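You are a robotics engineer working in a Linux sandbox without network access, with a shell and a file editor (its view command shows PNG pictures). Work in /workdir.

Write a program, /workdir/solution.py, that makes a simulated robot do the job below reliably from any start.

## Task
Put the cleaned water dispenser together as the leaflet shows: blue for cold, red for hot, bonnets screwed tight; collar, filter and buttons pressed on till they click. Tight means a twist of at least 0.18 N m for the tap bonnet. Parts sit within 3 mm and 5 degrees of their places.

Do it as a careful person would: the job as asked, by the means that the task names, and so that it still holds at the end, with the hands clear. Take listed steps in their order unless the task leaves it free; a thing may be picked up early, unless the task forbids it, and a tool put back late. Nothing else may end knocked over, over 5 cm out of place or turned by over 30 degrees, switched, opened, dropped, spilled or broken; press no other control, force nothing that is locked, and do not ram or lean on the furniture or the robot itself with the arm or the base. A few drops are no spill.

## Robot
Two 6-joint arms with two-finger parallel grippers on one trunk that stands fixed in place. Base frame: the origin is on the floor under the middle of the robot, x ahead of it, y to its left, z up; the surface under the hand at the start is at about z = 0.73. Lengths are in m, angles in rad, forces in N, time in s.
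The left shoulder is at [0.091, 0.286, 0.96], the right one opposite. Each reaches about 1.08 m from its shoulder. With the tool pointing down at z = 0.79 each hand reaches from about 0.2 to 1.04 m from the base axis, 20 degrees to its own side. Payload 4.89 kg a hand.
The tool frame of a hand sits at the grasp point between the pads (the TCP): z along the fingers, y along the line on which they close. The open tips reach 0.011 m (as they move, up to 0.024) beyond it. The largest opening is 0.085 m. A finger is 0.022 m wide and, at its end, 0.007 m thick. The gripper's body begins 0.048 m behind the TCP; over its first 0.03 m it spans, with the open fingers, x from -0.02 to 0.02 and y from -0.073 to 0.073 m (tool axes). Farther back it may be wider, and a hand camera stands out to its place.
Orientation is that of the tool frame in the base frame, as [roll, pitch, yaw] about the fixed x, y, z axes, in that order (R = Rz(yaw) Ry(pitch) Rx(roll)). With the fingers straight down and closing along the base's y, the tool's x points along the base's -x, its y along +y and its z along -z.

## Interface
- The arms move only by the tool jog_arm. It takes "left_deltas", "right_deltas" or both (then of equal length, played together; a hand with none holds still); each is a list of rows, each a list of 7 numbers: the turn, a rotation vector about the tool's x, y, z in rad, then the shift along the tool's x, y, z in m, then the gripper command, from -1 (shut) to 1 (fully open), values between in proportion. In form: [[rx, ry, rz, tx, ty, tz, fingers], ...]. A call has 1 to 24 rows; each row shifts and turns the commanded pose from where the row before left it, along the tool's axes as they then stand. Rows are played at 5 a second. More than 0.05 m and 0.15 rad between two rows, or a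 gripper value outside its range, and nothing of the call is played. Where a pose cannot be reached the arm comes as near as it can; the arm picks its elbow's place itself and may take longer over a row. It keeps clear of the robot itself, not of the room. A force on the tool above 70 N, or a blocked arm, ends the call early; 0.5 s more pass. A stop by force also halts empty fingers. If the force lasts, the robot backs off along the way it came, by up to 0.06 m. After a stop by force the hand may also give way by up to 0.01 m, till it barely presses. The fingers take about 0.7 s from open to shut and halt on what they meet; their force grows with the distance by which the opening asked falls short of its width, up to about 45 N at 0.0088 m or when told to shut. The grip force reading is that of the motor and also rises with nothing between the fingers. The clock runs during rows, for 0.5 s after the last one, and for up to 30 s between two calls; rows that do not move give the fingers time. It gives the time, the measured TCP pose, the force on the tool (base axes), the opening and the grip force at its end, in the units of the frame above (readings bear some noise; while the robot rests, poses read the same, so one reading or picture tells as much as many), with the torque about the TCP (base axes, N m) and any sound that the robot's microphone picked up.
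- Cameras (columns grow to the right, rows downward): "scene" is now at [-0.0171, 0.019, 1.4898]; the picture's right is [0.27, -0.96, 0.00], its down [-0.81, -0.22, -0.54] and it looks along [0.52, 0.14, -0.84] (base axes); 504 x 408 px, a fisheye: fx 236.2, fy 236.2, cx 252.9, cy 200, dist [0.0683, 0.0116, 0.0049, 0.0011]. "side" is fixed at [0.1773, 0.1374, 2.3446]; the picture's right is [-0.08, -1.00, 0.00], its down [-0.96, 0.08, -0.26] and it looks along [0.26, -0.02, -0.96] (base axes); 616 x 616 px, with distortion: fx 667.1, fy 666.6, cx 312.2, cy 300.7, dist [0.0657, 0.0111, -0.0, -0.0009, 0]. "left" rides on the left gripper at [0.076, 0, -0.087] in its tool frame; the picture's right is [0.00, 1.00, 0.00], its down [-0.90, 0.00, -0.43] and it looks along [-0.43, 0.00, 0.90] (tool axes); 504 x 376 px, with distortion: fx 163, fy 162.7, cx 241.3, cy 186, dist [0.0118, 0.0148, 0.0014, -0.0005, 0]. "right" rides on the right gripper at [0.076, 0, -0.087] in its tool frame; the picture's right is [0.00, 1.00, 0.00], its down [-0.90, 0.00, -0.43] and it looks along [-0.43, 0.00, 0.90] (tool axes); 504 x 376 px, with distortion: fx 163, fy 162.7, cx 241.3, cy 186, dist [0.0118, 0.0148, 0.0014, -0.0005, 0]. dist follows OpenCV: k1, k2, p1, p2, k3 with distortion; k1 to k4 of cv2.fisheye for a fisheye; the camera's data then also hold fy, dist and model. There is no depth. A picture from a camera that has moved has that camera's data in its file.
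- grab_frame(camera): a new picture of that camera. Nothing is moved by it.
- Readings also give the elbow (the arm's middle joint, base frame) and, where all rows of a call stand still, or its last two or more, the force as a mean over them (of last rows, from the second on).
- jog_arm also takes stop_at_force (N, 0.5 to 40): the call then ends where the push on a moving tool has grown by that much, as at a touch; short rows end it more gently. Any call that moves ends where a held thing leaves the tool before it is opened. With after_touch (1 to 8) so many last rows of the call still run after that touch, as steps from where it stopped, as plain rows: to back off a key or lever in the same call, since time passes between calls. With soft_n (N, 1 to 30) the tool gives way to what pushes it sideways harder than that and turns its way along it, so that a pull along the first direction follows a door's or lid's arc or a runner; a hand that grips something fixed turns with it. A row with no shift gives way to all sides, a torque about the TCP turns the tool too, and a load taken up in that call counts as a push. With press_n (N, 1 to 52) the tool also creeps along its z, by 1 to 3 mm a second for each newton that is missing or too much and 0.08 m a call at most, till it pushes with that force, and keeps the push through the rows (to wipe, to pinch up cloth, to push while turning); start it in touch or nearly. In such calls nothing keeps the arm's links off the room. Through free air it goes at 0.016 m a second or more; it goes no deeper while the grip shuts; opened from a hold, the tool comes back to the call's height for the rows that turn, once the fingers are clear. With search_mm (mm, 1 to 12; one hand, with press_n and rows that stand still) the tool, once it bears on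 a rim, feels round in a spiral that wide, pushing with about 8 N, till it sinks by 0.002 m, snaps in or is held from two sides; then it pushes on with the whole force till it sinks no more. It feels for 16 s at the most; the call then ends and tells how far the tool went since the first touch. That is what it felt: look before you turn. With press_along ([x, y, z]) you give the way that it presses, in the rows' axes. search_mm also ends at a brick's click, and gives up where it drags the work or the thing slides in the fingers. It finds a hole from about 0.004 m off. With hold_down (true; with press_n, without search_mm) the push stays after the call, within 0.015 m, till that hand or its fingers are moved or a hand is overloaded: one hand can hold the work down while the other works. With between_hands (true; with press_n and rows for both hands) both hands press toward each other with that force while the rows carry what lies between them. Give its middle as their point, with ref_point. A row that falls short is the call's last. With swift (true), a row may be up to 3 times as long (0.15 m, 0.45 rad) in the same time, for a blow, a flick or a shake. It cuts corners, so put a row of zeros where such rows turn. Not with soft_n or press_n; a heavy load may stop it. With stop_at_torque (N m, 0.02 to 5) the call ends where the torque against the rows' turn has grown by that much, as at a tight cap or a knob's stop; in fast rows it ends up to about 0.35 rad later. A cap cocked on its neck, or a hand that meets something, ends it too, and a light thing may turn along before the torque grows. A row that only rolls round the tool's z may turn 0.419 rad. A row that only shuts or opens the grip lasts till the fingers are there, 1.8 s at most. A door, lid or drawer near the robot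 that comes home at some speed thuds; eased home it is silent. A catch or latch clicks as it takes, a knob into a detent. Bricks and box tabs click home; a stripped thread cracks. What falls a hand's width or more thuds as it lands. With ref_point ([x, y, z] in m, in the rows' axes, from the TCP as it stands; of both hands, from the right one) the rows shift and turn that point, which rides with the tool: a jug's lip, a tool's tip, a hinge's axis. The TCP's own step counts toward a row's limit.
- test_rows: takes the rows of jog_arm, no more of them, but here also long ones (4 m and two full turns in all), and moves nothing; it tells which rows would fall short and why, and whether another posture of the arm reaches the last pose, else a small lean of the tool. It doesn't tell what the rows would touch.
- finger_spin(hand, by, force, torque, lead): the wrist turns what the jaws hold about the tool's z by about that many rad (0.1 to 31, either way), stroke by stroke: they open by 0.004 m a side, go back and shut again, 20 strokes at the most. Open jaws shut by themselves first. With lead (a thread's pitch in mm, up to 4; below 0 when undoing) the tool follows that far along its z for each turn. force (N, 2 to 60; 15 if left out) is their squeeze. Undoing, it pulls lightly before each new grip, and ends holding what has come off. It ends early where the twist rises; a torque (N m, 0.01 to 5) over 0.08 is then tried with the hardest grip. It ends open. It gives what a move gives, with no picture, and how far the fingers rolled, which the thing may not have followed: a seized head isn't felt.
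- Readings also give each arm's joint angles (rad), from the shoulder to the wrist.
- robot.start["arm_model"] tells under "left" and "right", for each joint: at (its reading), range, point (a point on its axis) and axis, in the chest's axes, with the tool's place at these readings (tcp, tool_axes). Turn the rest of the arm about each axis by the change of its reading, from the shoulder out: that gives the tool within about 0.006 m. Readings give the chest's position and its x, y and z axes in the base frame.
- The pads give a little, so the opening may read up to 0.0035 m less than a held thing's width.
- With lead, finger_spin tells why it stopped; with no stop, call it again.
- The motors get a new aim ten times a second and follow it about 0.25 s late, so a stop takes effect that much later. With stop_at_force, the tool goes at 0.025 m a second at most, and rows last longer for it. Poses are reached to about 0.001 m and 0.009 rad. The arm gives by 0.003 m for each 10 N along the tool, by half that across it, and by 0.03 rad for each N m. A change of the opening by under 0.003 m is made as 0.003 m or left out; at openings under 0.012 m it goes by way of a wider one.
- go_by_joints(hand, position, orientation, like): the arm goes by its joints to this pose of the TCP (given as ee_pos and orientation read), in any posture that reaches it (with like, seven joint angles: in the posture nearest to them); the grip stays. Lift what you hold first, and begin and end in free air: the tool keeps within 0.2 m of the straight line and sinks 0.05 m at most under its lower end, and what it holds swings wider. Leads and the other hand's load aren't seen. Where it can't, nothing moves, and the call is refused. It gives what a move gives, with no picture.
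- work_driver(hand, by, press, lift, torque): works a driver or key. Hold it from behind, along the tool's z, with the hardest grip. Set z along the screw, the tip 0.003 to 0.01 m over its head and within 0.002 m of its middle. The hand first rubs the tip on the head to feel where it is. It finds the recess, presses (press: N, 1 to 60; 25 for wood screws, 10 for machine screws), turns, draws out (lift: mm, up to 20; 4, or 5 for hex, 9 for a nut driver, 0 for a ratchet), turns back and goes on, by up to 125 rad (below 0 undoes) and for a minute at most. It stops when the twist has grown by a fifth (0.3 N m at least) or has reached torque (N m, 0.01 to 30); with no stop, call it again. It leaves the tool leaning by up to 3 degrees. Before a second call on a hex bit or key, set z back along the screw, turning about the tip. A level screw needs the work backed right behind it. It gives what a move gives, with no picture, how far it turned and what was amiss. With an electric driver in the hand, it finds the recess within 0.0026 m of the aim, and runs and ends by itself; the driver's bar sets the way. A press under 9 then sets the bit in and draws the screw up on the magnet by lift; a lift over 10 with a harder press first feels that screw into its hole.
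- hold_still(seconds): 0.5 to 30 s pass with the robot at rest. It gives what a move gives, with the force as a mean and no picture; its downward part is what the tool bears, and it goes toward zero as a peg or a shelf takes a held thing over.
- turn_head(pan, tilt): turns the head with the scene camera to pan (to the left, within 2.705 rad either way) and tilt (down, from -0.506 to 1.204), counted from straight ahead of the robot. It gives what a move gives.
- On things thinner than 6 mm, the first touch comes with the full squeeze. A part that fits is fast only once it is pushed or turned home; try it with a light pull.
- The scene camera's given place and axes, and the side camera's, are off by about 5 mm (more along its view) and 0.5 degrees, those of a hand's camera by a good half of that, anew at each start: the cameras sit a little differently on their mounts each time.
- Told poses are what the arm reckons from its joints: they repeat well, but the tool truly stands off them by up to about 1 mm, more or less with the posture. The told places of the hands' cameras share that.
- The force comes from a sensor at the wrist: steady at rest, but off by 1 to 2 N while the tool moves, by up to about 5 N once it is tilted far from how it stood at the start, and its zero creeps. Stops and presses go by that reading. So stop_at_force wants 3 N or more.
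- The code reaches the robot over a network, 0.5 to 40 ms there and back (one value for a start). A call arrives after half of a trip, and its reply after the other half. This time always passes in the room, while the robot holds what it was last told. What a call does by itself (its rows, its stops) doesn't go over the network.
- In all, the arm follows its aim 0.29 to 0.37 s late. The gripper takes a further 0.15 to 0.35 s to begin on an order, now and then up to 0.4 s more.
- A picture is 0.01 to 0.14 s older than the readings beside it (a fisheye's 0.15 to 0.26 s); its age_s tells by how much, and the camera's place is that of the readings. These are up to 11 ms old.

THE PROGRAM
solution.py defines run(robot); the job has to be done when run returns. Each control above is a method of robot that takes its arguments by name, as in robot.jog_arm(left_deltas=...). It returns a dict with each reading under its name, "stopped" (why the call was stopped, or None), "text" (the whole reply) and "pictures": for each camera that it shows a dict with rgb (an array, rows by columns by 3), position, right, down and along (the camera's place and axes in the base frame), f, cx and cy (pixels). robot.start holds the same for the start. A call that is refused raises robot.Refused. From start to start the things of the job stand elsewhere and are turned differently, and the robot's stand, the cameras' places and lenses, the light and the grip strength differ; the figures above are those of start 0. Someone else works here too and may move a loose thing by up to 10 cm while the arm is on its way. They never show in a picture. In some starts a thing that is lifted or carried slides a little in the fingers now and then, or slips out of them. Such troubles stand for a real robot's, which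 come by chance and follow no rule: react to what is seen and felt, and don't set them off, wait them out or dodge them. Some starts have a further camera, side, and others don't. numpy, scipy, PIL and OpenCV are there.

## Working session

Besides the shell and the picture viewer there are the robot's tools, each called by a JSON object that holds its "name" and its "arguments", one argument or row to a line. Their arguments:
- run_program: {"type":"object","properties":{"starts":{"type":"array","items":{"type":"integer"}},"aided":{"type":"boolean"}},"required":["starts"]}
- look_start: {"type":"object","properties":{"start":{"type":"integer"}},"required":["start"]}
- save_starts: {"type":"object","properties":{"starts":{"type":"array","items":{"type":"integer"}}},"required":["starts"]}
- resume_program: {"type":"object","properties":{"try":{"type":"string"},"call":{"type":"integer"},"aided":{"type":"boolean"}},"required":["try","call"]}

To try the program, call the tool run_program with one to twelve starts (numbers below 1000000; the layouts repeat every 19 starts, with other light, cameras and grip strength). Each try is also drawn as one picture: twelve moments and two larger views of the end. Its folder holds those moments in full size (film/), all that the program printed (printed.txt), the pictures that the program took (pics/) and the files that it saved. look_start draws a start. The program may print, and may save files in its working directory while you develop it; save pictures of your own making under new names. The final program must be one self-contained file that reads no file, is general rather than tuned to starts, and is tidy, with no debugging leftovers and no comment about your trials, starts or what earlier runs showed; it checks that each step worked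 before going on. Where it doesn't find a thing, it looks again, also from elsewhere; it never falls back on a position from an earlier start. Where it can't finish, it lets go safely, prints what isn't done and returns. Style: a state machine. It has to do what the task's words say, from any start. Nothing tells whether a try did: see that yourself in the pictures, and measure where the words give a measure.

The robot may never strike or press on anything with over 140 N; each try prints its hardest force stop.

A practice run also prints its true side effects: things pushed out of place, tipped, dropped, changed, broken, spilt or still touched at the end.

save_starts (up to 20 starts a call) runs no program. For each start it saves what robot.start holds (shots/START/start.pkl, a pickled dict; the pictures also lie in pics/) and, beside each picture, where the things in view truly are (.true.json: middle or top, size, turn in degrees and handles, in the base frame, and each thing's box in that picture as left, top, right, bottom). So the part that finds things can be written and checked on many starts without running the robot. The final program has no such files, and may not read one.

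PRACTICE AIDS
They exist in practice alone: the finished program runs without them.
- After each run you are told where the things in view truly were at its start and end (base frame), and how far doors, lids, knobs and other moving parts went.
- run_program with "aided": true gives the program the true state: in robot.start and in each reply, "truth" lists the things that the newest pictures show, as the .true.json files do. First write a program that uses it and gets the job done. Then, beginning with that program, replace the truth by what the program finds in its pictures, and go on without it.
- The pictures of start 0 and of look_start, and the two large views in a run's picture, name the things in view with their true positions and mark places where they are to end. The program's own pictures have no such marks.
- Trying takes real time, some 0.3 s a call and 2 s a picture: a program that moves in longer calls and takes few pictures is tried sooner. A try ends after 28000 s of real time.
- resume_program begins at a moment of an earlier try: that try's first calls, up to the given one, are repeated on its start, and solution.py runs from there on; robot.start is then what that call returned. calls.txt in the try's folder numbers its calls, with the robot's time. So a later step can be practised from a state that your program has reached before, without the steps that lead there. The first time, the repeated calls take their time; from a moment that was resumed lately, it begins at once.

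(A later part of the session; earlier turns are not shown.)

```bash
cd /workdir && sed -n 1570,1900p solution.py
```

```text
        solid[floating] = self.hides_wood(views, clutter.cells[floating], surely_bare) >= 2
        clutter.fill(ndimage.binary_dilation(solid, np.ones((3, 3, 3)), iterations=3, mask=taken), tabletop)
        across = clutter.cells[..., 0, 1][tabletop > 0]
        world.sides = (min(across.min(), -0.6), max(across.max(), 0.6))

    def hides_wood(self, views, points, bare):
        """For each of the points, in how many of the views it lies in front of the bare table."""
        world, count = self.world, np.zeros(len(points), int)
        for view in views:
            eye = view.camera.origin
            ground = eye + (points - eye) * (eye[2] - world.table) / np.maximum(eye[2] - points[:, 2:], 1e-3)
            cells = (ground - world.clutter.corner)[:, 1::-1] / Clutter.CELL
            beside = sample(self.beside_dispenser(view), view.project(points))
            count += sample(bare.astype(np.float32), cells) * beside > 0.99
        return count

    def unseen(self, views):
        """Points of the largest patch of the table that the dispenser has hidden from all the views."""
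        clutter = self.world.clutter
        hidden = clutter.field[..., 0] < 0
        for view in views:
            points = clutter.cells[..., 0, :][hidden]
            hidden[hidden] = (sample(self.beside_dispenser(view), view.project(points)) < 0.99)
        labels, _ = ndimage.label(hidden)
        return clutter.cells[..., 0, :][hidden & (labels == np.bincount(labels[hidden], minlength=1).argmax())]


# ------------------------------------------------------------------------------------------------
# The job
# ------------------------------------------------------------------------------------------------

PARKING = {"left": np.array([0.40, 0.40, 1.22, 0, 0]), "right": np.array([0.40, -0.40, 1.22, 0, 0])}
TABLE = 0.73
LEAD = 0.0015 / (2 * PI)
TIGHT, FIRM = 0.33, 0.25  # the twist that a bonnet is given, and the least that it must show
MOST_TROUBLES = 8
MOST_CARRIES = 16
MOST_STROKES = 80
TRIMS = (0.0, 0.005, 0.01, 0.015, 0.02)
# Where a part is tried on its seat in turn: along the pads and across them.
TRIES = 0.001 * np.array([(0, 0), (-2.5, 0), (2.5, 0), (0, 2), (0, -2), (-4.5, 0), (4.5, 0)])
# The grille is laid on the pan's rim this far toward the hand, so that a push from that end makes it drop in.
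GRILLE_SHORT = 0.004
# How far beyond its seat a pan or a grille is pushed in turn till it sits.
NUDGES = (0.003, 0.005, 0.007)
# The pan may drag between its rails, so only this much force tells that it is at its back stop.
PAN_PUSH = 8
# Sums on a picture that shows too little can fail, which is handled like any other trouble.
MISHAPS = (Trouble, ValueError, IndexError, cv2.error)


def survey_poses(side, attempt):
    """Poses from which a hand's camera sees its half of the table; other ones for each attempt."""
    out = 1 if side == "left" else -1
    near, far, inner, outer = ((.36, .85, .13, .40), (.40, .82, .18, .34), (.43, .78, .11, .37))[attempt % 3]
    tour = ((near, outer, 0, -.15), (far - .25, outer, 0, 0), (far, outer, -2.6, 0),
            (far - .05, inner, -2.6, 0), (far - .25, inner, 0, 0), (near, inner, 0, -.15))
    return [np.array([x, out * y, TABLE + 0.39, out * yaw, lean]) for x, y, yaw, lean in tour]


class Assembly:
    """The state machine. A state is a method that does its work and returns the next state.

    survey -> calibrate -> search -> choose -> inspect -> grasp -> carry -> align -> insert
           -> rest, press or screw -> check -> advance -> choose ... -> finish
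    The pan goes align -> lodge -> check. Pan and grille go nudge -> check till they sit.
    A part that must change hands, or be stood up, goes carry -> set_down -> choose.
    A part that cannot be taken where it lies goes choose -> shove -> recover.
    Any trouble leads to recover, and from there to survey, or at last to give_up.
    A part that has been left at its seat goes choose -> resume -> press, screw or check.
    One that is neither there nor on the table goes search_dispenser -> choose.
    """

    def __init__(self, robot):
        self.link = Link(robot)
        self.hands = {side: Hand(self.link, side) for side in PARKING}
        self.world = World(TABLE, Clutter(TABLE))
        self.planner = Planner(self.world, {side: hand.model for side, hand in self.hands.items()}, PARKING)
        self.sight = Sight(self.world)
        self.hand, self.views, self.calibrated = self.hands["left"], [], False
        self.part = self.plan = self.route = self.held = self.retreat = None
        self.troubles = self.carries = self.nudged = self.turned = self.quiet = 0
        self.bound_for_seat, self.near_end = False, 1

    def run(self):
        state = self.survey
        while state:
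            try:
                state = state()
            except MISHAPS as trouble:
                print(f"{self.step.label}: {trouble}")
                self.held = None if isinstance(trouble, Slip) else self.held
                self.troubles += 1
                state = self.recover if self.troubles <= MOST_TROUBLES else self.give_up

    @property
    def step(self):
        return STEPS[min(len(self.world.fitted), len(STEPS) - 1)]

    @property
    def carried(self):
        """The held part, where it is now."""
        return Part(self.part.kind, self.part.colour, self.hand.frame @ self.held)

    # Getting about and looking

    def way(self, hand, goal):
        load = part_spheres(self.part.kind, self.held) if self.held and hand is self.hand else None
        self.planner.resting = {side: other.pose for side, other in self.hands.items()}
        way = self.planner.route(hand.side, hand.pose, goal, hand.width, load, self.part if load is not None else None)
        self.planner.resting = dict(PARKING)
        return way if way and hand.can_follow(way) else None

    def go(self, hand, goal):
        """Takes the hand to the goal if there is a free way, and tells whether there was."""
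        way = self.way(hand, goal)
        if way:
            self.retreat = None
            hand.move(way)
        return bool(way)

    def travel(self, hand, goal):
        if not self.go(hand, goal):
            raise Trouble(f"no free way for the {hand.side} hand")

    def take_turn(self, side):
        """Parks the other hand, so that this one has room."""
        for hand in self.hands.values():
            if hand.side != side and span(hand.pose, PARKING[hand.side]) > 0.02:
                self.hand = hand
                self.travel(hand, PARKING[hand.side])
        self.hand = self.hands.get(side, self.hand)

    def bring_fingertips(self, side, pose):
        """Shuts this hand and lowers it to the pose, and tells whether it got there."""
        self.take_turn(side)
        self.hand.shut()
        if not self.go(self.hand, raised(pose, 0.02)):
            return False
        self.retreat = self.hand.pose
        if self.hand.feel(pose[:3] - self.retreat[:3]) and self.hand.pose[2] > pose[2] + 0.01:
            self.hand.move([self.retreat], 0.01)
            return False
        return True

    def look(self):
        hand = self.hand
        return View(hand.picture(), hand.frame, hand.width, self.sight.mounts[hand.side], self.sight.woods[hand.side])

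    def look_from(self, viewpoints):
        """A list with the view from the first of the viewpoints that can be reached."""
        for side, pose in viewpoints[:5]:
            self.take_turn(side)
            if self.go(self.hand, pose):
                return [self.look()]
        return []

    # States that find out how things stand

    def survey(self):
        sight = self.sight
        self.views = [view for side in sorted(self.hands, key=lambda side: side != self.hand.side)
                      for pose in survey_poses(side, self.troubles) for view in self.look_from([(side, pose)])]
        if not self.calibrated:
            sight.find_wood(self.views)
        if not (self.calibrated and sight.follow_dispenser(self.views)):
            sight.find_dispenser(self.views)
            if not (sight.follow_dispenser if self.calibrated else sight.calibrate)(self.views):
                raise Trouble("the dispenser is not in sight")
        sight.find_clutter(self.views)
        return self.search if self.calibrated else self.calibrate

    def calibrate(self):
        """Each camera looks at the dispenser from three sides, which tells how it sits on its hand."""
        marks = self.world.dispenser.outer([(TAP_X, y, TAP_TOP + .005) for y in (COLD_Y, HOT_Y)]
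                                           + [(x, y, BODY.z1 + .005) for x in (-.07, .09) for y in (-.09, .09)])
        for side in sorted(self.hands, key=lambda side: side != self.hand.side):
            for yaw in (-2.0, 0.0, 2.0):
                self.views += self.look_from(self.planner.viewpoints(marks, [side], yaw + np.array([-0.4, 0, 0.4])))
        self.calibrated = self.sight.calibrate(self.views)
        if not self.calibrated:
            raise Trouble("the pictures of the dispenser do not agree")
        return self.search

    def search(self):
        """Looks into what the dispenser has hidden, and finds the parts; if one is missing, it looks all round it."""
        world, sight = self.world, self.sight
        for _ in range(3):
            hidden = sight.unseen(self.views)
            if len(hidden) >= 4:
                self.views += self.look_from(self.planner.viewpoints(hidden, self.hands))
        world.loose = []
        sight.find_parts(self.views, world.missing(), world.table)
        if world.missing():
            strip = np.mgrid[.12:.21:.04, -.12:.13:.06, .01:.02].reshape(3, -1).T
            for quarter in range(4):
                points = world.dispenser.outer(strip @ turn_z(quarter * PI / 2))
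                self.views += self.look_from(self.planner.viewpoints(points, self.hands))
            sight.find_parts(self.views, world.missing(), world.table)
        sight.find_clutter(self.views)
        return self.choose

    def search_dispenser(self):
        """A small part that has slipped may lie on the dispenser's top or on its ledge."""
        world, sight, wanted = self.world, self.sight, (self.step.kind, self.step.colour)
        for face, facing in ((TOP, UP), (LEDGE, (0.7, 0, 0.7))) if self.step.kind.radius < 0.02 else ():
            rim, level = world.dispenser.outer(face.corners[32:]) + 0.01 * UP, world.table + face.z1
            facing = world.dispenser.axes @ facing
            views = [view for corner in np.split(rim, 4)
                     for view in self.look_from(self.planner.viewpoints(corner, self.hands, facing=facing))]
            known = len(world.loose)
            sight.find_parts([sight.against_white(view, level) for view in views], [wanted], level)
            if len(world.loose) > known:
                return self.choose
        raise Trouble("the part is not in sight")

    # States that take a part and carry it

    def choose(self):
        if len(self.world.fitted) == len(STEPS):
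            return self.finish
        step = self.step
        parts = [part for part in self.world.loose if part.kind is step.kind and part.colour == step.colour]
        if self.bound_for_seat and (step.kind, step.colour) in self.world.missing():
            return self.resume
        if not parts:
            return self.search_dispenser
        self.bound_for_seat = False
        self.carries += 1
        if self.carries > MOST_CARRIES:
            return self.give_up
        ways = (functools.partial(self.planner.carries, step, leeway=1.5 + 2 * self.carries), self.planner.clearings)
        for carries, self.world.clutter.trim in itertools.product(ways, TRIMS):
            for self.plan, self.part in itertools.islice(carries(parts), 20):
                plan, hover = self.plan, raised(self.plan.pick, HOVER)
                load = part_spheres(self.part.kind, tool_frame(plan.pick).inverse() @ self.part.frame)
                self.route = self.planner.route(plan.side, hover, self.destination(), plan.grasp.width, load, self.part)
                if self.route:
                    self.take_turn(plan.side)
                    if self.hand.width > taking_width(plan.grasp) + 0.01:
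                        self.hand.open(taking_width(plan.grasp))
                    if self.go(self.hand, hover):
                        return self.inspect
        self.part = parts[0]
        return self.shove

    def shove(self):
        """The part lies where the fingers cannot get round it, so they push it out into the open."""
        for self.world.clutter.trim in TRIMS[:3]:
            for side, pose, shift in itertools.islice(self.planner.shoves(self.part), 8):
                if self.bring_fingertips(side, pose):
                    self.hand.feel(shift)
                    self.hand.feel(-0.005 * shift / length(shift))
                    self.retreat = raised(self.hand.pose, 0.02)
                    return self.recover
        raise Trouble("no way to take the part")

    def destination(self):
        return raised(self.plan.place, ARRIVAL + (0 if self.plan.spot else standoff(self.step)))

    def inspect(self):
        """Looks at the part from above: it must still be where, and the way up, that the plan has it."""
        part, pick = self.part, self.plan.pick
        self.hand.open(taking_width(self.plan.grasp))
        planned, view = part.frame, self.look()
        if not self.sight.follow(view, part, doubt=True):
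            raise Trouble("the part is no longer where it was")
        if any(self.sight.gone(view, other) for other in self.world.loose):
            raise Trouble("another part has been moved")
        self.sight.find_foot(view, part)
        moved = part.frame @ planned.inverse()
        if moved.tilt > 0.1 or span(pick, following(pick, moved)) > 0.015:
            return self.choose
        self.plan = self.plan._replace(pick=following(pick, moved))
        return self.grasp

    def grasp(self):
        """Looks at the part again from close by, shuts the fingers on it and lifts it."""
        hand, part, pick = self.hand, self.part, self.plan.pick
        self.retreat = hand.pose
        hand.move([raised(pick, 0.02)], 0.012)
        hand.settle(raised(pick, 0.008))
        planned = part.frame
        if not self.sight.follow(self.look(), part) or length(part.frame.origin - planned.origin) > 0.008:
            raise Trouble("the part is no longer where it was")
        pick = following(pick, part.frame @ planned.inverse())
        if hand.feel(pick[:3] - hand.pose[:3]):
            raise Trouble("the fingers met something")
        hand.shut()
        self.check_grip()
        self.held = hand.frame.inverse() @ part.frame
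        self.held.origin[1] = (tool_frame(pick).inverse() @ part.frame).origin[1]
        hand.rise(HOVER)
        return self.carry

    def check_grip(self):
        width = self.hand.width
        if abs(width - self.plan.grasp.width) > 0.002:
            raise (Slip if width < 0.001 else Trouble)(f"the fingers are {width * 1000:.1f} mm apart")

    def carry(self):
        self.retreat, self.bound_for_seat = None, not self.plan.spot
        self.quiet, self.nudged, self.turned = len(self.link.sounds), 0, 0.0
        if self.hand.can_follow(self.route):
            self.hand.move(self.route)
        else:
            self.travel(self.hand, self.destination())
        return self.set_down if self.plan.spot else self.align

    def set_down(self):
        hand, part, spot = self.hand, self.part, self.plan.spot
        hand.feel((spot.origin[2] - 0.003 - self.carried.frame.origin[2]) * UP)
        part.frame = part.kind.resting(*self.carried.middle[:2], self.world.table,
                                       self.carried.frame.yaw if part.kind.oblong else spot.yaw, spot.tilt)
        hand.open(leaving_width(self.plan.grasp) + 0.006)
        self.held = None
        if spot.tilt:
            hand.play(hand.shift(-0.04 * hand.frame.axes[:, 2]))
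        hand.rise(HOVER)
        return self.choose

    # States that fit the part

    def let_go(self, height):
        self.hand.open(leaving_width(self.plan.grasp))
        self.held, self.part.frame = None, self.world.seat(self.step)
        self.hand.rise(height)

    def align(self):
        step, hand = self.step, self.hand
        self.retreat = hand.pose
```

```bash
cd /workdir && sed -n 1900,2169p solution.py
```

```text
        self.retreat = hand.pose
        if not (step.kind.oblong or self.sight.follow_dispenser([self.look()], self.carried)):
            raise Trouble("the dispenser is no longer where it was")
        place = self.world.release(step)
        self.near_end = np.sign(place.inner(hand.frame.origin)[1])
        place.origin += place.axes[:, 1] * self.near_end * GRILLE_SHORT * (step.kind is GRILLE)
        pose = self.plan.place.copy()
        pose[3] += wrap(2 * (place.yaw - (tool_frame(pose) @ self.held).yaw)) / 2 * step.kind.oblong
        pose[:3] = place.origin + standoff(step) * UP - tool_axes(pose) @ self.held.origin
        hand.settle(pose)
        self.check_grip()
        return self.lodge if step.kind is PAN else self.insert

    def height_left(self):
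        return self.carried.frame.origin[2] - self.world.release(self.step).origin[2]

    def lower(self):
        """Lowers the held part till it meets something, and tells whether it is down.

        If it seems to meet something above the highest rim, it must stick out further than when it was taken.
        """
        step = self.step
        beyond = 0.0 if step.kind in (SPRING, GRILLE) else 0.008 if step.fastening == "press" else 0.002
        self.hand.feel(-(self.height_left() + beyond) * UP, stride=0.002)
        if self.carried.frame.origin[2] > self.world.table + step.meet + 0.002 and not step.kind.oblong:
            raise Trouble("it has slid in the fingers")
        return self.height_left() < 0.002

    def feel_round(self):
        """Searches for the way down from each rim that the part meets, and tells whether it gets down.

        The baffle is not pressed on the tank's rim, which would tip it in the fingers.
        """
        for _ in range(3):
            height = self.height_left()
            if self.step.kind is BAFFLE and height > 0.025:
                break
            self.hand.press(8, search_mm=3)
            if self.lower():
                return True
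            if self.height_left() > height - 0.002:
                break
        return False

    def insert(self):
        """Lowers the part onto its seat; where it does not get down, it tries again a little aside."""
        hand, above = self.hand, self.hand.pose
        for aside in TRIES:
            if aside.any():
                hand.rise(above[2] + 0.007 - hand.pose[2])
                hand.settle(above + np.r_[turn_z(above[3]) @ (*aside, 0), 0, 0])
            down = self.lower() or self.feel_round()
            self.check_grip()
            if down and self.step.kind is BAFFLE and self.sight.seated(self.look(), self.step) is False:
                raise Trouble("it hangs askew in the tank")
            if down:
                return getattr(self, self.step.fastening)
        raise Trouble(f"it stops {self.height_left() * 1000:.0f} mm too high")

    def rest(self):
        self.let_go(0.02 if self.step.kind.oblong else standoff(self.step))
        return self.nudge if self.step.kind is GRILLE else self.check

    def press(self):
        hand, step = self.hand, self.step
        self.let_go(0.0)
        if not self.snapped():
            touch = pressing_pose(self.world.release(step).origin + step.kind.height * UP, *hand.pose[3:])
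            hand.rise(touch[2] + 0.012 - hand.pose[2])
            hand.shut()
            hand.settle(raised(touch, 0.005), 0.0006)
            hand.feel(-0.009 * UP, stride=0.002)
            for force in (15, 25, 35, 44, 52):
                hand.press(force)
                if self.snapped():
                    break
            else:
                raise Trouble("it does not click")
        hand.rise(0.03)
        return self.check

    def snapped(self):
        return any("snap" in sound or "click" in sound for sound in self.link.sounds[self.quiet:])

    def screw(self):
        """Turns the bonnet down stroke by stroke, and goes on in small steps once it resists.

        A finger that brushes the dispenser feels like twist too. So the bonnet counts as tight only if it is
        firm at the end of one stroke, and again at the very beginning of the next.
        """
        hand, grasp = self.hand, self.plan.grasp
        axis, start = self.carried.frame.origin, hand.pose[3]
        self.held, self.part.frame = None, self.world.seat(self.step)
        stroke = self.planner.stroke_room(hand.side, self.step, start, grasp, self.part, LEAST_GAP / 2)[0] * YAWS[1]
        resists, firm, idle = False, False, self.twist(axis)
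        for _ in range(min(MOST_STROKES, int(10 * PI / stroke)) if stroke else 0):
            angles = np.linspace(0, stroke, int(stroke / (0.07 if resists else 0.1)) + 2)[1:]
            poses = raised(holding_poses(axis, start - angles, grasp), -LEAD * angles)
            rows, first_push, stopped = hand.rows([tool_frame(pose) for pose in poses]), hand.reading("force"), None
            if resists:
                for row in rows:
                    hand.play([row] + hand.still(1))
                    if self.twist(axis) - idle > (FIRM if firm else TIGHT):
                        break
            elif self.turned < PI:
                stopped = hand.press(4, rows + hand.still(1), stop_at_torque=0.15)
            else:
                stopped = hand.play(rows + hand.still(1), stop_at_torque=0.15)
            twist, push, end = self.twist(axis) - idle, hand.reading("force"), hand.pose[3]
            self.turned += start - end
            hand.open(leaving_width(grasp))
            if firm and twist > FIRM and start - end < 0.4:
                if self.turned < 4 * PI:
                    raise Trouble("the bonnet jams before it is down")
                hand.rise(0.04)
                return self.check
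            resists, firm = stopped or twist > 0.1, twist > FIRM
            axis[:2] += 0.00008 * ((first_push + push) / 2 - hand.reading("force"))[:2]
            axis[2] = self.world.release(self.step).origin[2]
            hand.move(list(holding_poses(axis, np.linspace(end, start, 6), grasp)))
            idle = self.twist(axis)
            hand.shut()
        raise Trouble("the bonnet does not get tight")

    def twist(self, axis):
        """The torque on the tool about the upright line through `axis`."""
        hand = self.hand
        return (hand.reading("wrist_torque") + np.cross(hand.frame.origin - axis, hand.reading("force")))[2]

    def lodge(self):
        """The pan has a millimetre of room between its rails, so its near end dips in first and feels for the rail."""
        hand, step, place = self.hand, self.step, self.world.release(self.step)
        outward = place.axes[:, 1] * self.near_end
        end = hand.frame.inner(self.carried.frame.origin + 0.075 * outward + 0.006 * UP)
        hand.move([leaned(hand.pose, PAN_DIP, hand.frame.outer(end)) - np.r_[0.007 * outward, 0, 0]], 0.004)
        hand.feel((self.world.table + step.meet - hand.frame.outer(end)[2]) * UP, stride=0.002)
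        if not hand.feel(0.02 * outward, stride=0.001):
            raise Trouble("it does not find the rail")
        hand.move([leaned(hand.pose, -PAN_DIP, hand.frame.outer(end)) - np.r_[0.0007 * outward, 0, 0]], 0.003)
        hand.feel((0.001 - self.height_left()) * UP, force=8, stride=0.002)
        if self.height_left() > 0.007:
            raise Trouble("it does not go down between the rails")
        hand.feel(-(step.short[0] + 0.005) * place.axes[:, 0], force=PAN_PUSH, stride=0.0006)
        self.let_go(0.03)
        return self.check

    def push(self, way, beyond, trims=TRIMS, force=4):
        """Pushes pan or grille toward its seat with shut fingers, just above the rim behind which it has to drop."""
        step, seat, plate = self.step, self.world.seat(self.step), self.step.kind.solids[0]
        lead = 0.008 + GRILLE_SHORT * (way[1] == self.near_end)
        outward, travel = seat.axes @ way, np.dot(way, step.short) + lead + beyond
        edge, breadth = np.array([plate.dx, plate.dy])[::1 if way[0] else -1] + plate.radius
        contact = seat.outer((step.short[0], 0, step.meet + 0.003 - step.seat[2]) + (edge + lead) * np.array(way))
        for self.world.clutter.trim in trims:
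            for side, pose in self.planner.nudges(contact, outward, travel, 0.3 * breadth, self.part)[:4]:
                if self.bring_fingertips(side, pose):
                    self.hand.feel(-travel * outward, force, stride=0.001)
                    self.hand.move([pose, self.retreat], 0.01)
                    return
        self.world.clutter.trim = 0.0

    def nudge(self):
        """Pushes the part lengthwise, so that it drops in at the back, then to the middle, and then from the front."""
        beyond = NUDGES[self.nudged]
        self.nudged += 1
        self.push((0, self.near_end, 0), beyond)
        self.push((0, -self.near_end, 0), beyond - NUDGES[0], TRIMS[:2])
        if self.step.kind is PAN:
            self.push((1, 0, 0), NUDGES[-1], force=PAN_PUSH)
        else:
            self.push((1, 0, 0), beyond + 0.001)
        return self.check

    def seen_on_seat(self):
        """Goes to look whether the part is on its seat, and from elsewhere if need be."""
        step, seat = self.step, self.world.seat(self.step)
        facing = seat.axes @ ((0.5, 0, 0.87) if step.kind.oblong else UP)
        viewpoints = self.planner.viewpoints(seat.outer(step.kind.solids[0 if step.kind.oblong else -1].corners[32:]),
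                                             self.hands, facing=facing)
        for first in (0, 3):
            for view in self.look_from(viewpoints[first:]):
                self.sight.follow_dispenser([view])
                if self.sight.seated(view, step, slack=0.0025 * (self.nudged > 0)):
                    return True
        return False

    def check(self):
        """The next step begins only when the part has been seen on its seat."""
        step = self.step
        under_hand = step.kind in (BAFFLE, COLLAR, FILTER, VALVE, SPRING)
        if under_hand and self.sight.seated(self.look(), step) or self.seen_on_seat():
            return self.advance
        if step.kind.oblong and self.nudged < len(NUDGES):
            return self.nudge
        raise Trouble("it is not seen on its seat")

    def advance(self):
        self.world.loose.remove(self.part)
        self.world.fitted.append(self.step)
        self.troubles, self.carries, self.bound_for_seat = 0, 0, False
        return self.choose

    def finish(self):
        self.take_turn(None)
        print("The dispenser is put together.")

    # States after trouble

    def recover(self):
        """Gets clear, puts back on the table what is still in the hand, and looks at everything afresh."""
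        hand = self.hand
        if not self.held and hand.fingers == -1 and hand.width > 0.001:
            hand.open(min(hand.width + 0.012, FULL_OPENING))
        retreat, self.retreat = self.retreat, None
        if retreat is not None:
            hand.feel((retreat[2] - hand.pose[2]) / 2 * UP, force=8)
            hand.move([retreat], 0.01)
        if self.held:
            tilt = round(np.degrees(self.part.frame.tilt))
            for self.plan in self.planner.moves(self.part, [self.plan[:4]], tilt):
                if self.go(hand, self.destination()):
                    self.set_down()
                    break
        if self.held or not self.go(hand, PARKING[hand.side]):
            hand.feel(-0.01 * hand.frame.axes[:, 2], force=8)
            raise Trouble(f"the {hand.side} hand is hemmed in")
        self.take_turn(hand.side)
        for hand in self.hands.values():
            hand.open(FULL_OPENING)
        return self.survey

    def resume(self):
        """The part was on its way to its seat and is not on the table, so the step goes on at the seat."""
        step, plan = self.step, self.plan
        if not (step.kind.oblong or self.seen_on_seat()):
            return self.search_dispenser
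        self.part = Part(step.kind, step.colour, self.world.seat(step))
        self.world.loose.append(self.part)
        self.nudged = min(self.nudged, 1)
        if step.fastening == "rest":
            return self.check
        self.part.frame = self.world.release(step)
        self.take_turn(plan.side)
        self.hand.open(leaving_width(plan.grasp))
        place = holding_poses(self.part.frame.origin, plan.place[3] - plan.grasp.yaw, plan.grasp)
        self.travel(self.hand, raised(place, standoff(step)))
        self.retreat = self.hand.pose
        if self.hand.feel(-standoff(step) * UP):
            raise Trouble("the fingers met something")
        self.hand.shut()
        self.check_grip()
        self.held = self.hand.frame.inverse() @ self.part.frame
        return getattr(self, step.fastening)

    def give_up(self):
        """Gets clear. What cannot be put back on the table is lowered till it rests on something, and let go."""
        with contextlib.suppress(*MISHAPS):
            self.recover()
        try:
            if self.held:
                self.hand.feel((self.world.table - self.carried.frame.origin[2]) * UP)
                self.let_go(0.0)
            self.take_turn(None)
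        except MISHAPS as trouble:
            print(trouble)
        print("Not done:", ", ".join(step.label for step in STEPS[len(self.world.fitted):]))


def run(robot):
    Assembly(robot).run()
```

{"name": "run_program", "arguments": {
  "starts": [223,224,225,226,227,228,229,230,231,232,233,234]
}}

```text
start 223: the program ran to its end; ended at 2681 s after 1372 calls; force stops 0; side effects: none; picture: runs/049_start223/film.png
truly, at the start (base frame, m): tank baffle middle [0.767, 0.301, 0.756], turned 164.0 degrees; tap valve middle [0.546, 0.076, 0.759], turned -28.0 degrees; tap spring middle [0.857, 0.268, 0.742], turned 135.0 degrees; tap valve middle [0.551, -0.182, 0.759], turned -17.0 degrees; tap spring middle [0.708, 0.186, 0.742], turned -13.0 degrees; drip pan middle [0.579, 0.226, 0.742], turned 105.0 degrees; drip grille middle [0.653, -0.296, 0.741], turned 118.0 degrees; bottle collar middle [0.912, -0.391, 0.758], turned 6.0 degrees; air filter middle [0.798, -0.142, 0.743], turned 88.0 degrees; tap bonnet middle [0.907, -0.135, 0.74], turned 66.0 degrees; tap button middle [0.768, 0.403, 0.738], turned 0.0 degrees; tap bonnet middle [0.671, -0.181, 0.74], turned 144.0 degrees; tap button middle [0.533, -0.022, 0.738], turned 104.0 degrees; desk water dispenser middle [0.72, 0.0, 0.837], turned -90.0 degrees
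truly, at the end (base frame, m): tank baffle middle [0.767, 0.0, 0.886], turned 173.0 degrees; tap valve middle [0.619, 0.035, 0.891], turned -62.0 degrees; tap spring middle [0.62, -0.035, 0.888], turned 147.0 degrees; tap valve middle [0.619, -0.035, 0.891], turned -12.0 degrees; tap spring middle [0.62, 0.036, 0.888], turned 2.0 degrees; drip pan middle [0.699, 0.371, 0.759], turned 177.0 degrees; drip grille middle [0.653, -0.296, 0.741], turned 118.0 degrees; bottle collar middle [0.767, 0.0, 0.945], turned 8.0 degrees; air filter middle [0.695, -0.072, 0.948], turned 18.0 degrees; tap bonnet middle [0.62, -0.035, 0.895], turned 70.0 degrees; tap button middle [0.619, 0.035, 0.919], turned 0.0 degrees; tap bonnet middle [0.62, 0.035, 0.895], turned 126.0 degrees; tap button middle [0.619, -0.035, 0.919], turned 72.0 degrees
baffle: it slipped out of the fingers
cold valve: it slipped out of the fingers
cold valve: it slipped out of the fingers
drip pan: it slipped out of the fingers
drip pan: it is not seen on its seat
drip pan: the part is no longer where it was
drip pan: the part is no longer where it was
drip pan: the part is not in sight
drip pan: the part is no longer where it was
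drip pan: the part is not in sight
drip pan: the part is not in sight
drip pan: the part is no longer where it was
Not done: drip pan, grille

start 224: the program ran to its end; ended at 1541 s after 775 calls; force stops 0; side effects: none; picture: runs/049_start224/film.png
truly, at the start (base frame, m): tank baffle middle [0.686, 0.397, 0.756], turned 117.0 degrees; tap valve middle [0.503, -0.234, 0.759], turned 54.0 degrees; tap spring middle [0.613, 0.21, 0.742], turned 92.0 degrees; tap valve middle [0.668, 0.25, 0.759], turned 58.0 degrees; tap spring middle [0.546, 0.157, 0.742], turned -61.0 degrees; drip pan middle [0.477, 0.324, 0.742], turned 110.0 degrees; drip grille middle [0.446, -0.341, 0.741], turned 91.0 degrees; bottle collar middle [0.792, -0.202, 0.758], turned -97.0 degrees; air filter middle [0.443, -0.13, 0.743], turned 154.0 degrees; tap bonnet middle [0.594, -0.317, 0.74], turned -4.0 degrees; tap button middle [0.738, 0.13, 0.738], turned 105.0 degrees; tap bonnet middle [0.446, -0.183, 0.74], turned 75.0 degrees; tap button middle [0.68, -0.345, 0.738], turned 13.0 degrees; desk water dispenser middle [0.62, 0.0, 0.837], turned -90.0 degrees
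truly, at the end (base frame, m): tank baffle middle [0.666, 0.001, 0.886], turned 119.0 degrees; tap valve middle [0.519, 0.037, 0.891], turned 39.0 degrees; tap spring middle [0.518, 0.037, 0.888], turned 76.0 degrees; tap valve middle [0.518, -0.033, 0.891], turned 54.0 degrees; drip pan middle [0.52, 0.001, 0.746], turned 89.0 degrees; drip grille middle [0.52, 0.001, 0.76], turned -91.0 degrees; bottle collar middle [0.666, 0.001, 0.945], turned -93.0 degrees; air filter middle [0.593, -0.071, 0.948], turned -133.0 degrees; tap bonnet middle [0.519, 0.037, 0.895], turned 11.0 degrees; tap button middle [0.519, 0.037, 0.919], turned -2.0 degrees; tap bonnet middle [0.518, -0.033, 0.895], turned 90.0 degrees; tap button middle [0.518, -0.033, 0.919], turned 13.0 degrees
cold spring: the part is no longer where it was
grille: it slipped out of the fingers
grille: it slipped out of the fingers
The dispenser is put together.

start 225: the program ran to its end; ended at 1249 s after 577 calls; force stops 0; side effects: none; picture: runs/049_start225/film.png
truly, at the start (base frame, m): tank baffle middle [0.66, 0.366, 0.756], turned 99.0 degrees; tap valve middle [0.44, 0.174, 0.759], turned 96.0 degrees; tap spring middle [0.633, 0.197, 0.742], turned 101.0 degrees; tap valve middle [0.487, -0.087, 0.759], turned -87.0 degrees; tap spring middle [0.346, 0.046, 0.742], turned 120.0 degrees; drip pan middle [0.48, 0.323, 0.742], turned 89.0 degrees; drip grille middle [0.361, -0.257, 0.741], turned -75.0 degrees; bottle collar middle [0.641, -0.148, 0.758], turned -48.0 degrees; air filter middle [0.507, -0.128, 0.743], turned -81.0 degrees; tap bonnet middle [0.491, -0.285, 0.74], turned 36.0 degrees; tap button middle [0.486, 0.434, 0.738], turned -112.0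 degrees; tap bonnet middle [0.334, -0.068, 0.74], turned 156.0 degrees; tap button middle [0.432, -0.087, 0.738], turned -11.0 degrees; desk water dispenser middle [0.52, 0.05, 0.837], turned -90.0 degrees
truly, at the end (base frame, m): tank baffle middle [0.567, 0.049, 0.886], turned 100.0 degrees; tap valve middle [0.419, 0.084, 0.891], turned 28.0 degrees; tap spring middle [0.421, 0.015, 0.888], turned -130.0 degrees; tap valve middle [0.42, 0.014, 0.891], turned -163.0 degrees; tap spring middle [0.42, 0.084, 0.888], turned -151.0 degrees; drip pan middle [0.421, 0.049, 0.746], turned -90.0 degrees; drip grille middle [0.42, 0.05, 0.76], turned -90.0 degrees; bottle collar middle [0.567, 0.05, 0.945], turned -47.0 degrees; air filter middle [0.495, -0.022, 0.948], turned -48.0 degrees; tap bonnet middle [0.42, 0.014, 0.895], turned 42.0 degrees; tap button middle [0.419, 0.084, 0.919], turned 173.0 degrees; tap bonnet middle [0.42, 0.084, 0.895], turned 178.0 degrees; tap button middle [0.42, 0.014, 0.919], turned -12.0 degrees
The dispenser is put together.

start 226: the program ran to its end; ended at 1378 s after 660 calls; force stops 0; side effects: none; picture: runs/049_start226/film.png
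truly, at the start (base frame, m): tank baffle middle [0.672, 0.421, 0.756], turned 130.0 degrees; tap valve middle [0.738, -0.101, 0.759], turned -105.0 degrees; tap spring middle [0.639, 0.243, 0.742], turned 42.0 degrees; tap valve middle [0.58, 0.151, 0.759], turned -125.0 degrees; tap spring middle [0.731, 0.229, 0.742], turned -53.0 degrees; drip pan middle [0.457, 0.224, 0.742], turned -118.0 degrees; drip grille middle [0.528, -0.397, 0.741], turned -179.0 degrees; bottle collar middle [0.704, -0.359, 0.758], turned -97.0 degrees; air filter middle [0.456, -0.321, 0.743], turned -91.0 degrees; tap bonnet middle [0.459, -0.188, 0.74], turned -82.0 degrees; tap button middle [0.764, 0.083, 0.738], turned 165.0 degrees; tap bonnet middle [0.382, -0.172, 0.74], turned 169.0 degrees; tap button middle [0.411, -0.374, 0.738], turned 33.0 degrees; desk water dispenser middle [0.57, 0.0, 0.837], turned -90.0 degrees
truly, at the end (base frame, m): tank baffle middle [0.616, 0.0, 0.886], turned 127.0 degrees; tap valve middle [0.47, 0.036, 0.891], turned 111.0 degrees; tap spring middle [0.469, 0.036, 0.888], turned 37.0 degrees; tap valve middle [0.469, -0.034, 0.891], turned -69.0 degrees; tap spring middle [0.469, -0.034, 0.888], turned -40.0 degrees; drip pan middle [0.47, 0.0, 0.746], turned 90.0 degrees; drip grille middle [0.469, -0.001, 0.76], turned 90.0 degrees; bottle collar middle [0.617, 0.0, 0.945], turned -99.0 degrees; air filter middle [0.544, -0.071, 0.948], turned -93.0 degrees; tap bonnet middle [0.469, -0.034, 0.895], turned -71.0 degrees; tap button middle [0.47, 0.036, 0.919], turned -149.0 degrees; tap bonnet middle [0.47, 0.036, 0.895], turned 179.0 degrees; tap button middle [0.469, -0.034, 0.919], turned 32.0 degrees
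hot spring: it slipped out of the fingers
The dispenser is put together.

start 227: the program ran to its end; ended at 1721 s after 749 calls; force stops 0; side effects: none; picture: runs/049_start227/film.png
truly, at the start (base frame, m): tank baffle middle [0.79, 0.225, 0.756], turned 97.0 degrees; tap valve middle [0.859, 0.058, 0.759], turned -34.0 degrees; tap spring middle [0.517, 0.093, 0.742], turned -92.0 degrees; tap valve middle [0.686, 0.202, 0.759], turned 145.0 degrees; tap spring middle [0.589, 0.184, 0.742], turned -7.0 degrees; drip pan middle [0.508, 0.327, 0.742], turned -87.0 degrees; drip grille middle [0.549, -0.324, 0.741], turned 105.0 degrees; bottle collar middle [0.767, -0.408, 0.758], turned 75.0 degrees; air filter middle [0.881, -0.101, 0.743], turned -88.0 degrees; tap bonnet middle [0.689, -0.265, 0.74], turned 161.0 degrees; tap button middle [0.689, 0.262, 0.738], turned -166.0 degrees; tap bonnet middle [0.641, -0.379, 0.74], turned 91.0 degrees; tap button middle [0.62, -0.196, 0.738], turned -89.0 degrees; desk water dispenser middle [0.67, -0.05, 0.837], turned -90.0 degrees
truly, at the end (base frame, m): tank baffle middle [0.717, -0.051, 0.886], turned 97.0 degrees; tap valve middle [0.569, -0.016, 0.891], turned -120.0 degrees; tap spring middle [0.57, -0.085, 0.888], turned -97.0 degrees; tap valve middle [0.57, -0.086, 0.891], turned 142.0 degrees; tap spring middle [0.57, -0.017, 0.888], turned 1.0 degrees; drip pan middle [0.571, -0.05, 0.746], turned 90.0 degrees; drip grille middle [0.571, -0.051, 0.76], turned -91.0 degrees; bottle collar middle [0.717, -0.05, 0.945], turned 76.0 degrees; air filter middle [0.645, -0.122, 0.948], turned -18.0 degrees; tap bonnet middle [0.57, -0.016, 0.895], turned 180.0 degrees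; tap button middle [0.569, -0.016, 0.919], turned -166.0 degrees; tap bonnet middle [0.57, -0.086, 0.895], turned 113.0 degrees; tap button middle [0.57, -0.086, 0.919], turned -36.0 degrees
collar: it stops 5 mm too high
The dispenser is put together.

start 228: the program ran to its end; ended at 1610 s after 766 calls; force stops 0; side effects: none; picture: runs/049_start228/film.png
truly, at the start (base frame, m): tank baffle middle [0.589, 0.503, 0.756], turned -92.0 degrees; tap valve middle [0.462, -0.051, 0.759], turned -124.0 degrees; tap spring middle [0.688, 0.382, 0.742], turned 71.0 degrees; tap valve middle [0.48, 0.249, 0.759], turned 142.0 degrees; tap spring middle [0.615, 0.375, 0.742], turned 70.0 degrees; drip pan middle [0.427, 0.364, 0.742], turned -94.0 degrees; drip grille middle [0.54, -0.372, 0.741], turned 39.0 degrees; bottle collar middle [0.637, -0.22, 0.758], turned -178.0 degrees; air filter middle [0.676, -0.083, 0.743], turned -122.0 degrees; tap bonnet middle [0.784, -0.002, 0.74], turned 23.0 degrees; tap button middle [0.673, 0.274, 0.738], turned 87.0 degrees; tap bonnet middle [0.561, -0.059, 0.74], turned -161.0 degrees; tap button middle [0.47, -0.174, 0.738], turned -146.0 degrees; desk water dispenser middle [0.57, 0.1, 0.837], turned -90.0 degrees
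truly, at the end (base frame, m): tank baffle middle [0.617, 0.099, 0.886], turned -94.0 degrees; tap valve middle [0.47, 0.134, 0.891], turned -18.0 degrees; tap spring middle [0.469, 0.134, 0.888], turned 73.0 degrees; tap valve middle [0.47, 0.064, 0.891], turned 144.0 degrees; tap spring middle [0.471, 0.064, 0.888], turned 75.0 degrees; drip pan middle [0.471, 0.099, 0.746], turned 90.0 degrees; drip grille middle [0.47, 0.098, 0.76], turned 90.0 degrees; bottle collar middle [0.617, 0.1, 0.945], turned -179.0 degrees; air filter middle [0.545, 0.028, 0.948], turned -152.0 degrees; tap bonnet middle [0.47, 0.134, 0.895], turned 5.0 degrees; tap button middle [0.47, 0.134, 0.919], turned 127.0 degrees; tap bonnet middle [0.47, 0.064, 0.895], turned 152.0 degrees; tap button middle [0.47, 0.064, 0.919], turned -146.0 degrees
cold valve: it slipped out of the fingers
drip pan: it slipped out of the fingers
The dispenser is put together.

start 229: the program ran to its end; ended at 1387 s after 657 calls; force stops 0; side effects: none; picture: runs/049_start229/film.png
truly, at the start (base frame, m): tank baffle middle [0.64, 0.402, 0.756], turned -85.0 degrees; tap valve middle [0.716, -0.095, 0.759], turned -179.0 degrees; tap spring middle [0.456, 0.172, 0.742], turned 43.0 degrees; tap valve middle [0.695, 0.291, 0.759], turned 50.0 degrees; tap spring middle [0.503, 0.309, 0.742], turned -146.0 degrees; drip pan middle [0.441, 0.432, 0.742], turned 77.0 degrees; drip grille middle [0.518, -0.363, 0.741], turned 90.0 degrees; bottle collar middle [0.725, -0.255, 0.758], turned -42.0 degrees; air filter middle [0.395, -0.225, 0.743], turned -59.0 degrees; tap bonnet middle [0.587, -0.225, 0.74], turned 149.0 degrees; tap button middle [0.39, 0.201, 0.738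], turned -162.0 degrees; tap bonnet middle [0.448, -0.117, 0.74], turned -106.0 degrees; tap button middle [0.698, 0.205, 0.738], turned 22.0 degrees; desk water dispenser middle [0.57, 0.05, 0.837], turned -90.0 degrees; leaflet middle [0.844, 0.389, 0.863], turned -85.0 degrees
truly, at the end (base frame, m): tank baffle middle [0.615, 0.048, 0.886], turned -79.0 degrees; tap valve middle [0.467, 0.083, 0.891], turned -169.0 degrees; tap spring middle [0.468, 0.013, 0.888], turned 3.0 degrees; tap valve middle [0.467, 0.013, 0.891], turned 84.0 degrees; tap spring middle [0.467, 0.084, 0.888], turned -140.0 degrees; drip pan middle [0.468, 0.048, 0.746], turned -90.0 degrees; drip grille middle [0.467, 0.047, 0.76], turned 90.0 degrees; bottle collar middle [0.615, 0.048, 0.945], turned -41.0 degrees; air filter middle [0.542, -0.024, 0.948], turned -73.0 degrees; tap bonnet middle [0.468, 0.083, 0.895], turned -178.0 degrees; tap button middle [0.467, 0.083, 0.919], turned -159.0 degrees; tap bonnet middle [0.468, 0.013, 0.895], turned -94.0 degrees; tap button middle [0.467, 0.013, 0.919], turned -109.0 degrees
hot button: it does not click
The dispenser is put together.

start 230: the program ran to its end; ended at 1361 s after 617 calls; force stops 0; side effects: none; picture: runs/049_start230/film.png
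truly, at the start (base frame, m): tank baffle middle [0.51, 0.276, 0.756], turned 11.0 degrees; tap valve middle [0.599, -0.203, 0.759], turned -41.0 degrees; tap spring middle [0.285, 0.007, 0.742], turned 79.0 degrees; tap valve middle [0.445, 0.158, 0.759], turned -127.0 degrees; tap spring middle [0.337, 0.126, 0.742], turned 90.0 degrees; drip pan middle [0.361, 0.379, 0.742], turned -180.0 degrees; drip grille middle [0.366, -0.252, 0.741], turned -97.0 degrees; bottle collar middle [0.502, -0.328, 0.758], turned -99.0 degrees; air filter middle [0.268, -0.149, 0.743], turned -13.0 degrees; tap bonnet middle [0.452, -0.154, 0.74], turned 24.0 degrees; tap button middle [0.382, 0.167, 0.738], turned 48.0 degrees; tap bonnet middle [0.354, -0.365, 0.74], turned 23.0 degrees; tap button middle [0.345, -0.134, 0.738], turned 169.0 degrees; leaflet middle [0.805, 0.269, 0.863], turned -85.0 degrees; desk water dispenser middle [0.47, 0.0, 0.837], turned -90.0 degrees
truly, at the end (base frame, m): tank baffle middle [0.516, -0.002, 0.886], turned 10.0 degrees; tap valve middle [0.368, 0.035, 0.891], turned -42.0 degrees; tap spring middle [0.368, 0.034, 0.888], turned 5.0 degrees; tap valve middle [0.368, -0.036, 0.891], turned -156.0 degrees; tap spring middle [0.367, -0.036, 0.888], turned 103.0 degrees; drip pan middle [0.369, -0.002, 0.746], turned 90.0 degrees; drip grille middle [0.368, -0.002, 0.76], turned 90.0 degrees; bottle collar middle [0.515, -0.001, 0.945], turned -102.0 degrees; air filter middle [0.443, -0.073, 0.948], turned -13.0 degrees; tap bonnet middle [0.368, -0.036, 0.895], turned -82.0 degrees; tap button middle [0.368, 0.035, 0.919], turned 57.0 degrees; tap bonnet middle [0.368, 0.034, 0.895], turned -4.0 degrees; tap button middle [0.368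, -0.036, 0.919], turned -163.0 degrees
The dispenser is put together.

start 231: the program ran to its end; ended at 1702 s after 777 calls; force stops 0; side effects: none; picture: runs/049_start231/film.png
truly, at the start (base frame, m): tank baffle middle [0.709, -0.302, 0.756], turned 6.0 degrees; tap valve middle [0.704, -0.2, 0.759], turned -69.0 degrees; tap spring middle [0.888, -0.293, 0.742], turned 136.0 degrees; tap valve middle [0.647, -0.194, 0.759], turned 77.0 degrees; tap spring middle [0.946, -0.217, 0.742], turned -4.0 degrees; drip pan middle [0.841, -0.471, 0.742], turned 109.0 degrees; drip grille middle [0.887, 0.299, 0.741], turned -16.0 degrees; bottle collar middle [0.706, 0.318, 0.758], turned 168.0 degrees; air filter middle [0.643, 0.184, 0.743], turned -125.0 degrees; tap bonnet middle [0.905, 0.158, 0.74], turned -35.0 degrees; tap button middle [0.843, -0.237, 0.738], turned -111.0 degrees; tap bonnet middle [0.806, 0.116, 0.74], turned -97.0 degrees; tap button middle [0.86, 0.081, 0.738], turned 117.0 degrees; leaflet middle [0.472, -0.341, 0.863], turned 102.0 degrees; desk water dispenser middle [0.78, -0.05, 0.837], turned 90.0 degrees
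truly, at the end (base frame, m): tank baffle middle [0.74, -0.057, 0.886], turned 168.0 degrees; tap valve middle [0.888, -0.084, 0.891], turned 150.0 degrees; tap spring middle [0.888, -0.084, 0.888], turned 23.0 degrees; tap valve middle [0.885, -0.013, 0.891], turned -73.0 degrees; tap spring middle [0.884, -0.014, 0.888], turned -64.0 degrees; drip pan middle [0.885, -0.048, 0.746], turned 93.0 degrees; drip grille middle [0.885, -0.047, 0.76], turned 93.0 degrees; bottle collar middle [0.739, -0.058, 0.945], turned 5.0 degrees; air filter middle [0.807, 0.019, 0.948], turned 74.0 degrees; tap bonnet middle [0.884, -0.014, 0.895], turned 21.0 degrees; tap button middle [0.888, -0.084, 0.919], turned 66.0 degrees; tap bonnet middle [0.888, -0.084, 0.895], turned -20.0 degrees; tap button middle [0.885, -0.013, 0.919], turned -158.0 degrees; leaflet middle [0.472, -0.341, 0.863], turned 102.0 degrees
The dispenser is put together.

start 232: the program ran to its end; ended at 1642 s after 780 calls; force stops 0; side effects: none; picture: runs/049_start232/film.png
truly, at the start (base frame, m): tank baffle middle [0.774, -0.162, 0.756], turned 42.0 degrees; tap valve middle [0.889, 0.44, 0.759], turned 113.0 degrees; tap spring middle [0.637, 0.004, 0.742], turned 97.0 degrees; tap valve middle [0.912, -0.16, 0.759], turned -158.0 degrees; tap spring middle [0.995, -0.044, 0.742], turned -156.0 degrees; drip pan middle [0.834, -0.331, 0.742], turned -175.0 degrees; drip grille middle [0.922, 0.292, 0.741], turned 88.0 degrees; bottle collar middle [0.663, 0.491, 0.758], turned -9.0 degrees; air filter middle [1.008, 0.142, 0.743], turned 34.0 degrees; tap bonnet middle [0.709, 0.241, 0.74], turned -129.0 degrees; tap button middle [0.948, -0.028, 0.738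], turned -170.0 degrees; tap bonnet middle [0.745, 0.31, 0.74], turned -27.0 degrees; tap button middle [0.543, 0.285, 0.738], turned -26.0 degrees; leaflet middle [0.484, -0.243, 0.863], turned 85.0 degrees
truly, at the end (base frame, m): tank baffle middle [0.785, 0.101, 0.886], turned -147.0 degrees; tap valve middle [0.932, 0.068, 0.891], turned 17.0 degrees; tap spring middle [0.932, 0.069, 0.888], turned -156.0 degrees; tap valve middle [0.932, 0.138, 0.891], turned 167.0 degrees; tap spring middle [0.932, 0.137, 0.888], turned -33.0 degrees; drip pan middle [0.931, 0.103, 0.746], turned -90.0 degrees; drip grille middle [0.931, 0.102, 0.76], turned 90.0 degrees; bottle collar middle [0.785, 0.102, 0.945], turned -159.0 degrees; air filter middle [0.857, 0.174, 0.948], turned 138.0 degrees; tap bonnet middle [0.932, 0.138, 0.895], turned -52.0 degrees; tap button middle [0.932, 0.068, 0.919], turned -165.0 degrees; tap bonnet middle [0.932, 0.068, 0.895], turned 32.0 degrees; tap button middle [0.932, 0.138, 0.919], turned 125.0 degrees; leaflet middle [0.484, -0.243, 0.863], turned 85.0 degrees
cold spring: the part is no longer where it was
The dispenser is put together.

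start 233: the program ran to its end; ended at 1412 s after 639 calls; force stops 0; side effects: none; picture: runs/049_start233/film.png
truly, at the start (base frame, m): tank baffle middle [0.639, -0.42, 0.756], turned -153.0 degrees; tap valve middle [0.743, 0.237, 0.759], turned 63.0 degrees; tap spring middle [0.763, -0.336, 0.742], turned -177.0 degrees; tap valve middle [0.631, -0.327, 0.759], turned 97.0 degrees; tap spring middle [0.666, -0.558, 0.742], turned 77.0 degrees; drip pan middle [0.832, -0.474, 0.742], turned -121.0 degrees; drip grille middle [0.858, 0.15, 0.741], turned -139.0 degrees; bottle collar middle [0.62, 0.165, 0.758], turned 59.0 degrees; air filter middle [0.836, 0.038, 0.743], turned 124.0 degrees; tap bonnet middle [0.757, 0.31, 0.74], turned -113.0 degrees; tap button middle [0.763, -0.235, 0.738], turned -125.0 degrees; tap bonnet middle [0.575, 0.317, 0.74], turned -102.0 degrees; tap button middle [0.601, 0.024, 0.738], turned 93.0 degrees; leaflet middle [0.409, -0.428, 0.863], turned 84.0 degrees; desk water dispenser middle [0.73, -0.1, 0.837], turned 90.0 degrees
truly, at the end (base frame, m): tank baffle middle [0.683, -0.099, 0.886], turned 2.0 degrees; tap valve middle [0.831, -0.134, 0.891], turned 36.0 degrees; tap spring middle [0.831, -0.134, 0.888], turned -32.0 degrees; tap valve middle [0.83, -0.064, 0.891], turned -91.0 degrees; tap spring middle [0.83, -0.064, 0.888], turned -130.0 degrees; drip pan middle [0.83, -0.099, 0.746], turned 89.0 degrees; drip grille middle [0.83, -0.098, 0.76], turned -91.0 degrees; bottle collar middle [0.683, -0.1, 0.945], turned -106.0 degrees; air filter middle [0.755, -0.028, 0.948], turned -20.0 degrees; tap bonnet middle [0.83, -0.064, 0.895], turned -121.0 degrees; tap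 button middle [0.831, -0.134, 0.919], turned -84.0 degrees; tap bonnet middle [0.83, -0.134, 0.895], turned -73.0 degrees; tap button middle [0.83, -0.064, 0.919], turned -137.0 degrees; leaflet middle [0.409, -0.428, 0.863], turned 84.0 degrees
The dispenser is put together.

start 234: the program ran to its end; ended at 1731 s after 785 calls; force stops 0; side effects: none; picture: runs/049_start234/film.png
truly, at the start (base frame, m): tank baffle middle [0.611, 0.276, 0.756], turned -43.0 degrees; tap valve middle [0.669, -0.322, 0.759], turned -69.0 degrees; tap spring middle [0.717, 0.184, 0.742], turned -153.0 degrees; tap valve middle [0.419, 0.151, 0.759], turned -85.0 degrees; tap spring middle [0.645, 0.105, 0.742], turned 54.0 degrees; drip pan middle [0.494, 0.109, 0.742], turned -75.0 degrees; drip grille middle [0.561, -0.291, 0.741], turned -66.0 degrees; bottle collar middle [0.78, -0.466, 0.758], turned -87.0 degrees; air filter middle [0.403, -0.377, 0.743], turned -118.0 degrees; tap bonnet middle [0.748, -0.247, 0.74], turned -22.0 degrees; tap button middle [0.387, 0.013, 0.738], turned 53.0 degrees; tap bonnet middle [0.466, -0.237, 0.74], turned 142.0 degrees; tap button middle [0.365, -0.119, 0.738], turned 107.0 degrees; desk water dispenser middle [0.57, -0.1, 0.837], turned -90.0 degrees
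truly, at the end (base frame, m): tank baffle middle [0.617, -0.099, 0.886], turned -49.0 degrees; tap valve middle [0.47, -0.064, 0.891], turned -72.0 degrees; tap spring middle [0.469, -0.134, 0.888], turned 180.0 degrees; tap valve middle [0.469, -0.134, 0.891], turned -75.0 degrees; tap spring middle [0.469, -0.065, 0.888], turned 73.0 degrees; drip pan middle [0.471, -0.1, 0.746], turned -90.0 degrees; drip grille middle [0.471, -0.099, 0.76], turned -90.0 degrees; bottle collar middle [0.617, -0.1, 0.945], turned -88.0 degrees; air filter middle [0.545, -0.172, 0.948], turned -120.0 degrees; tap bonnet middle [0.47, -0.064, 0.895], turned -6.0 degrees; tap button middle [0.47, -0.064, 0.919], turned 51.0 degrees; tap bonnet middle [0.47, -0.134, 0.895], turned 158.0 degrees; tap button middle [0.469, -0.134, 0.919], turned 90.0 degrees
baffle: it slipped out of the fingers
drip pan: the part is no longer where it was
The dispenser is put together.
```

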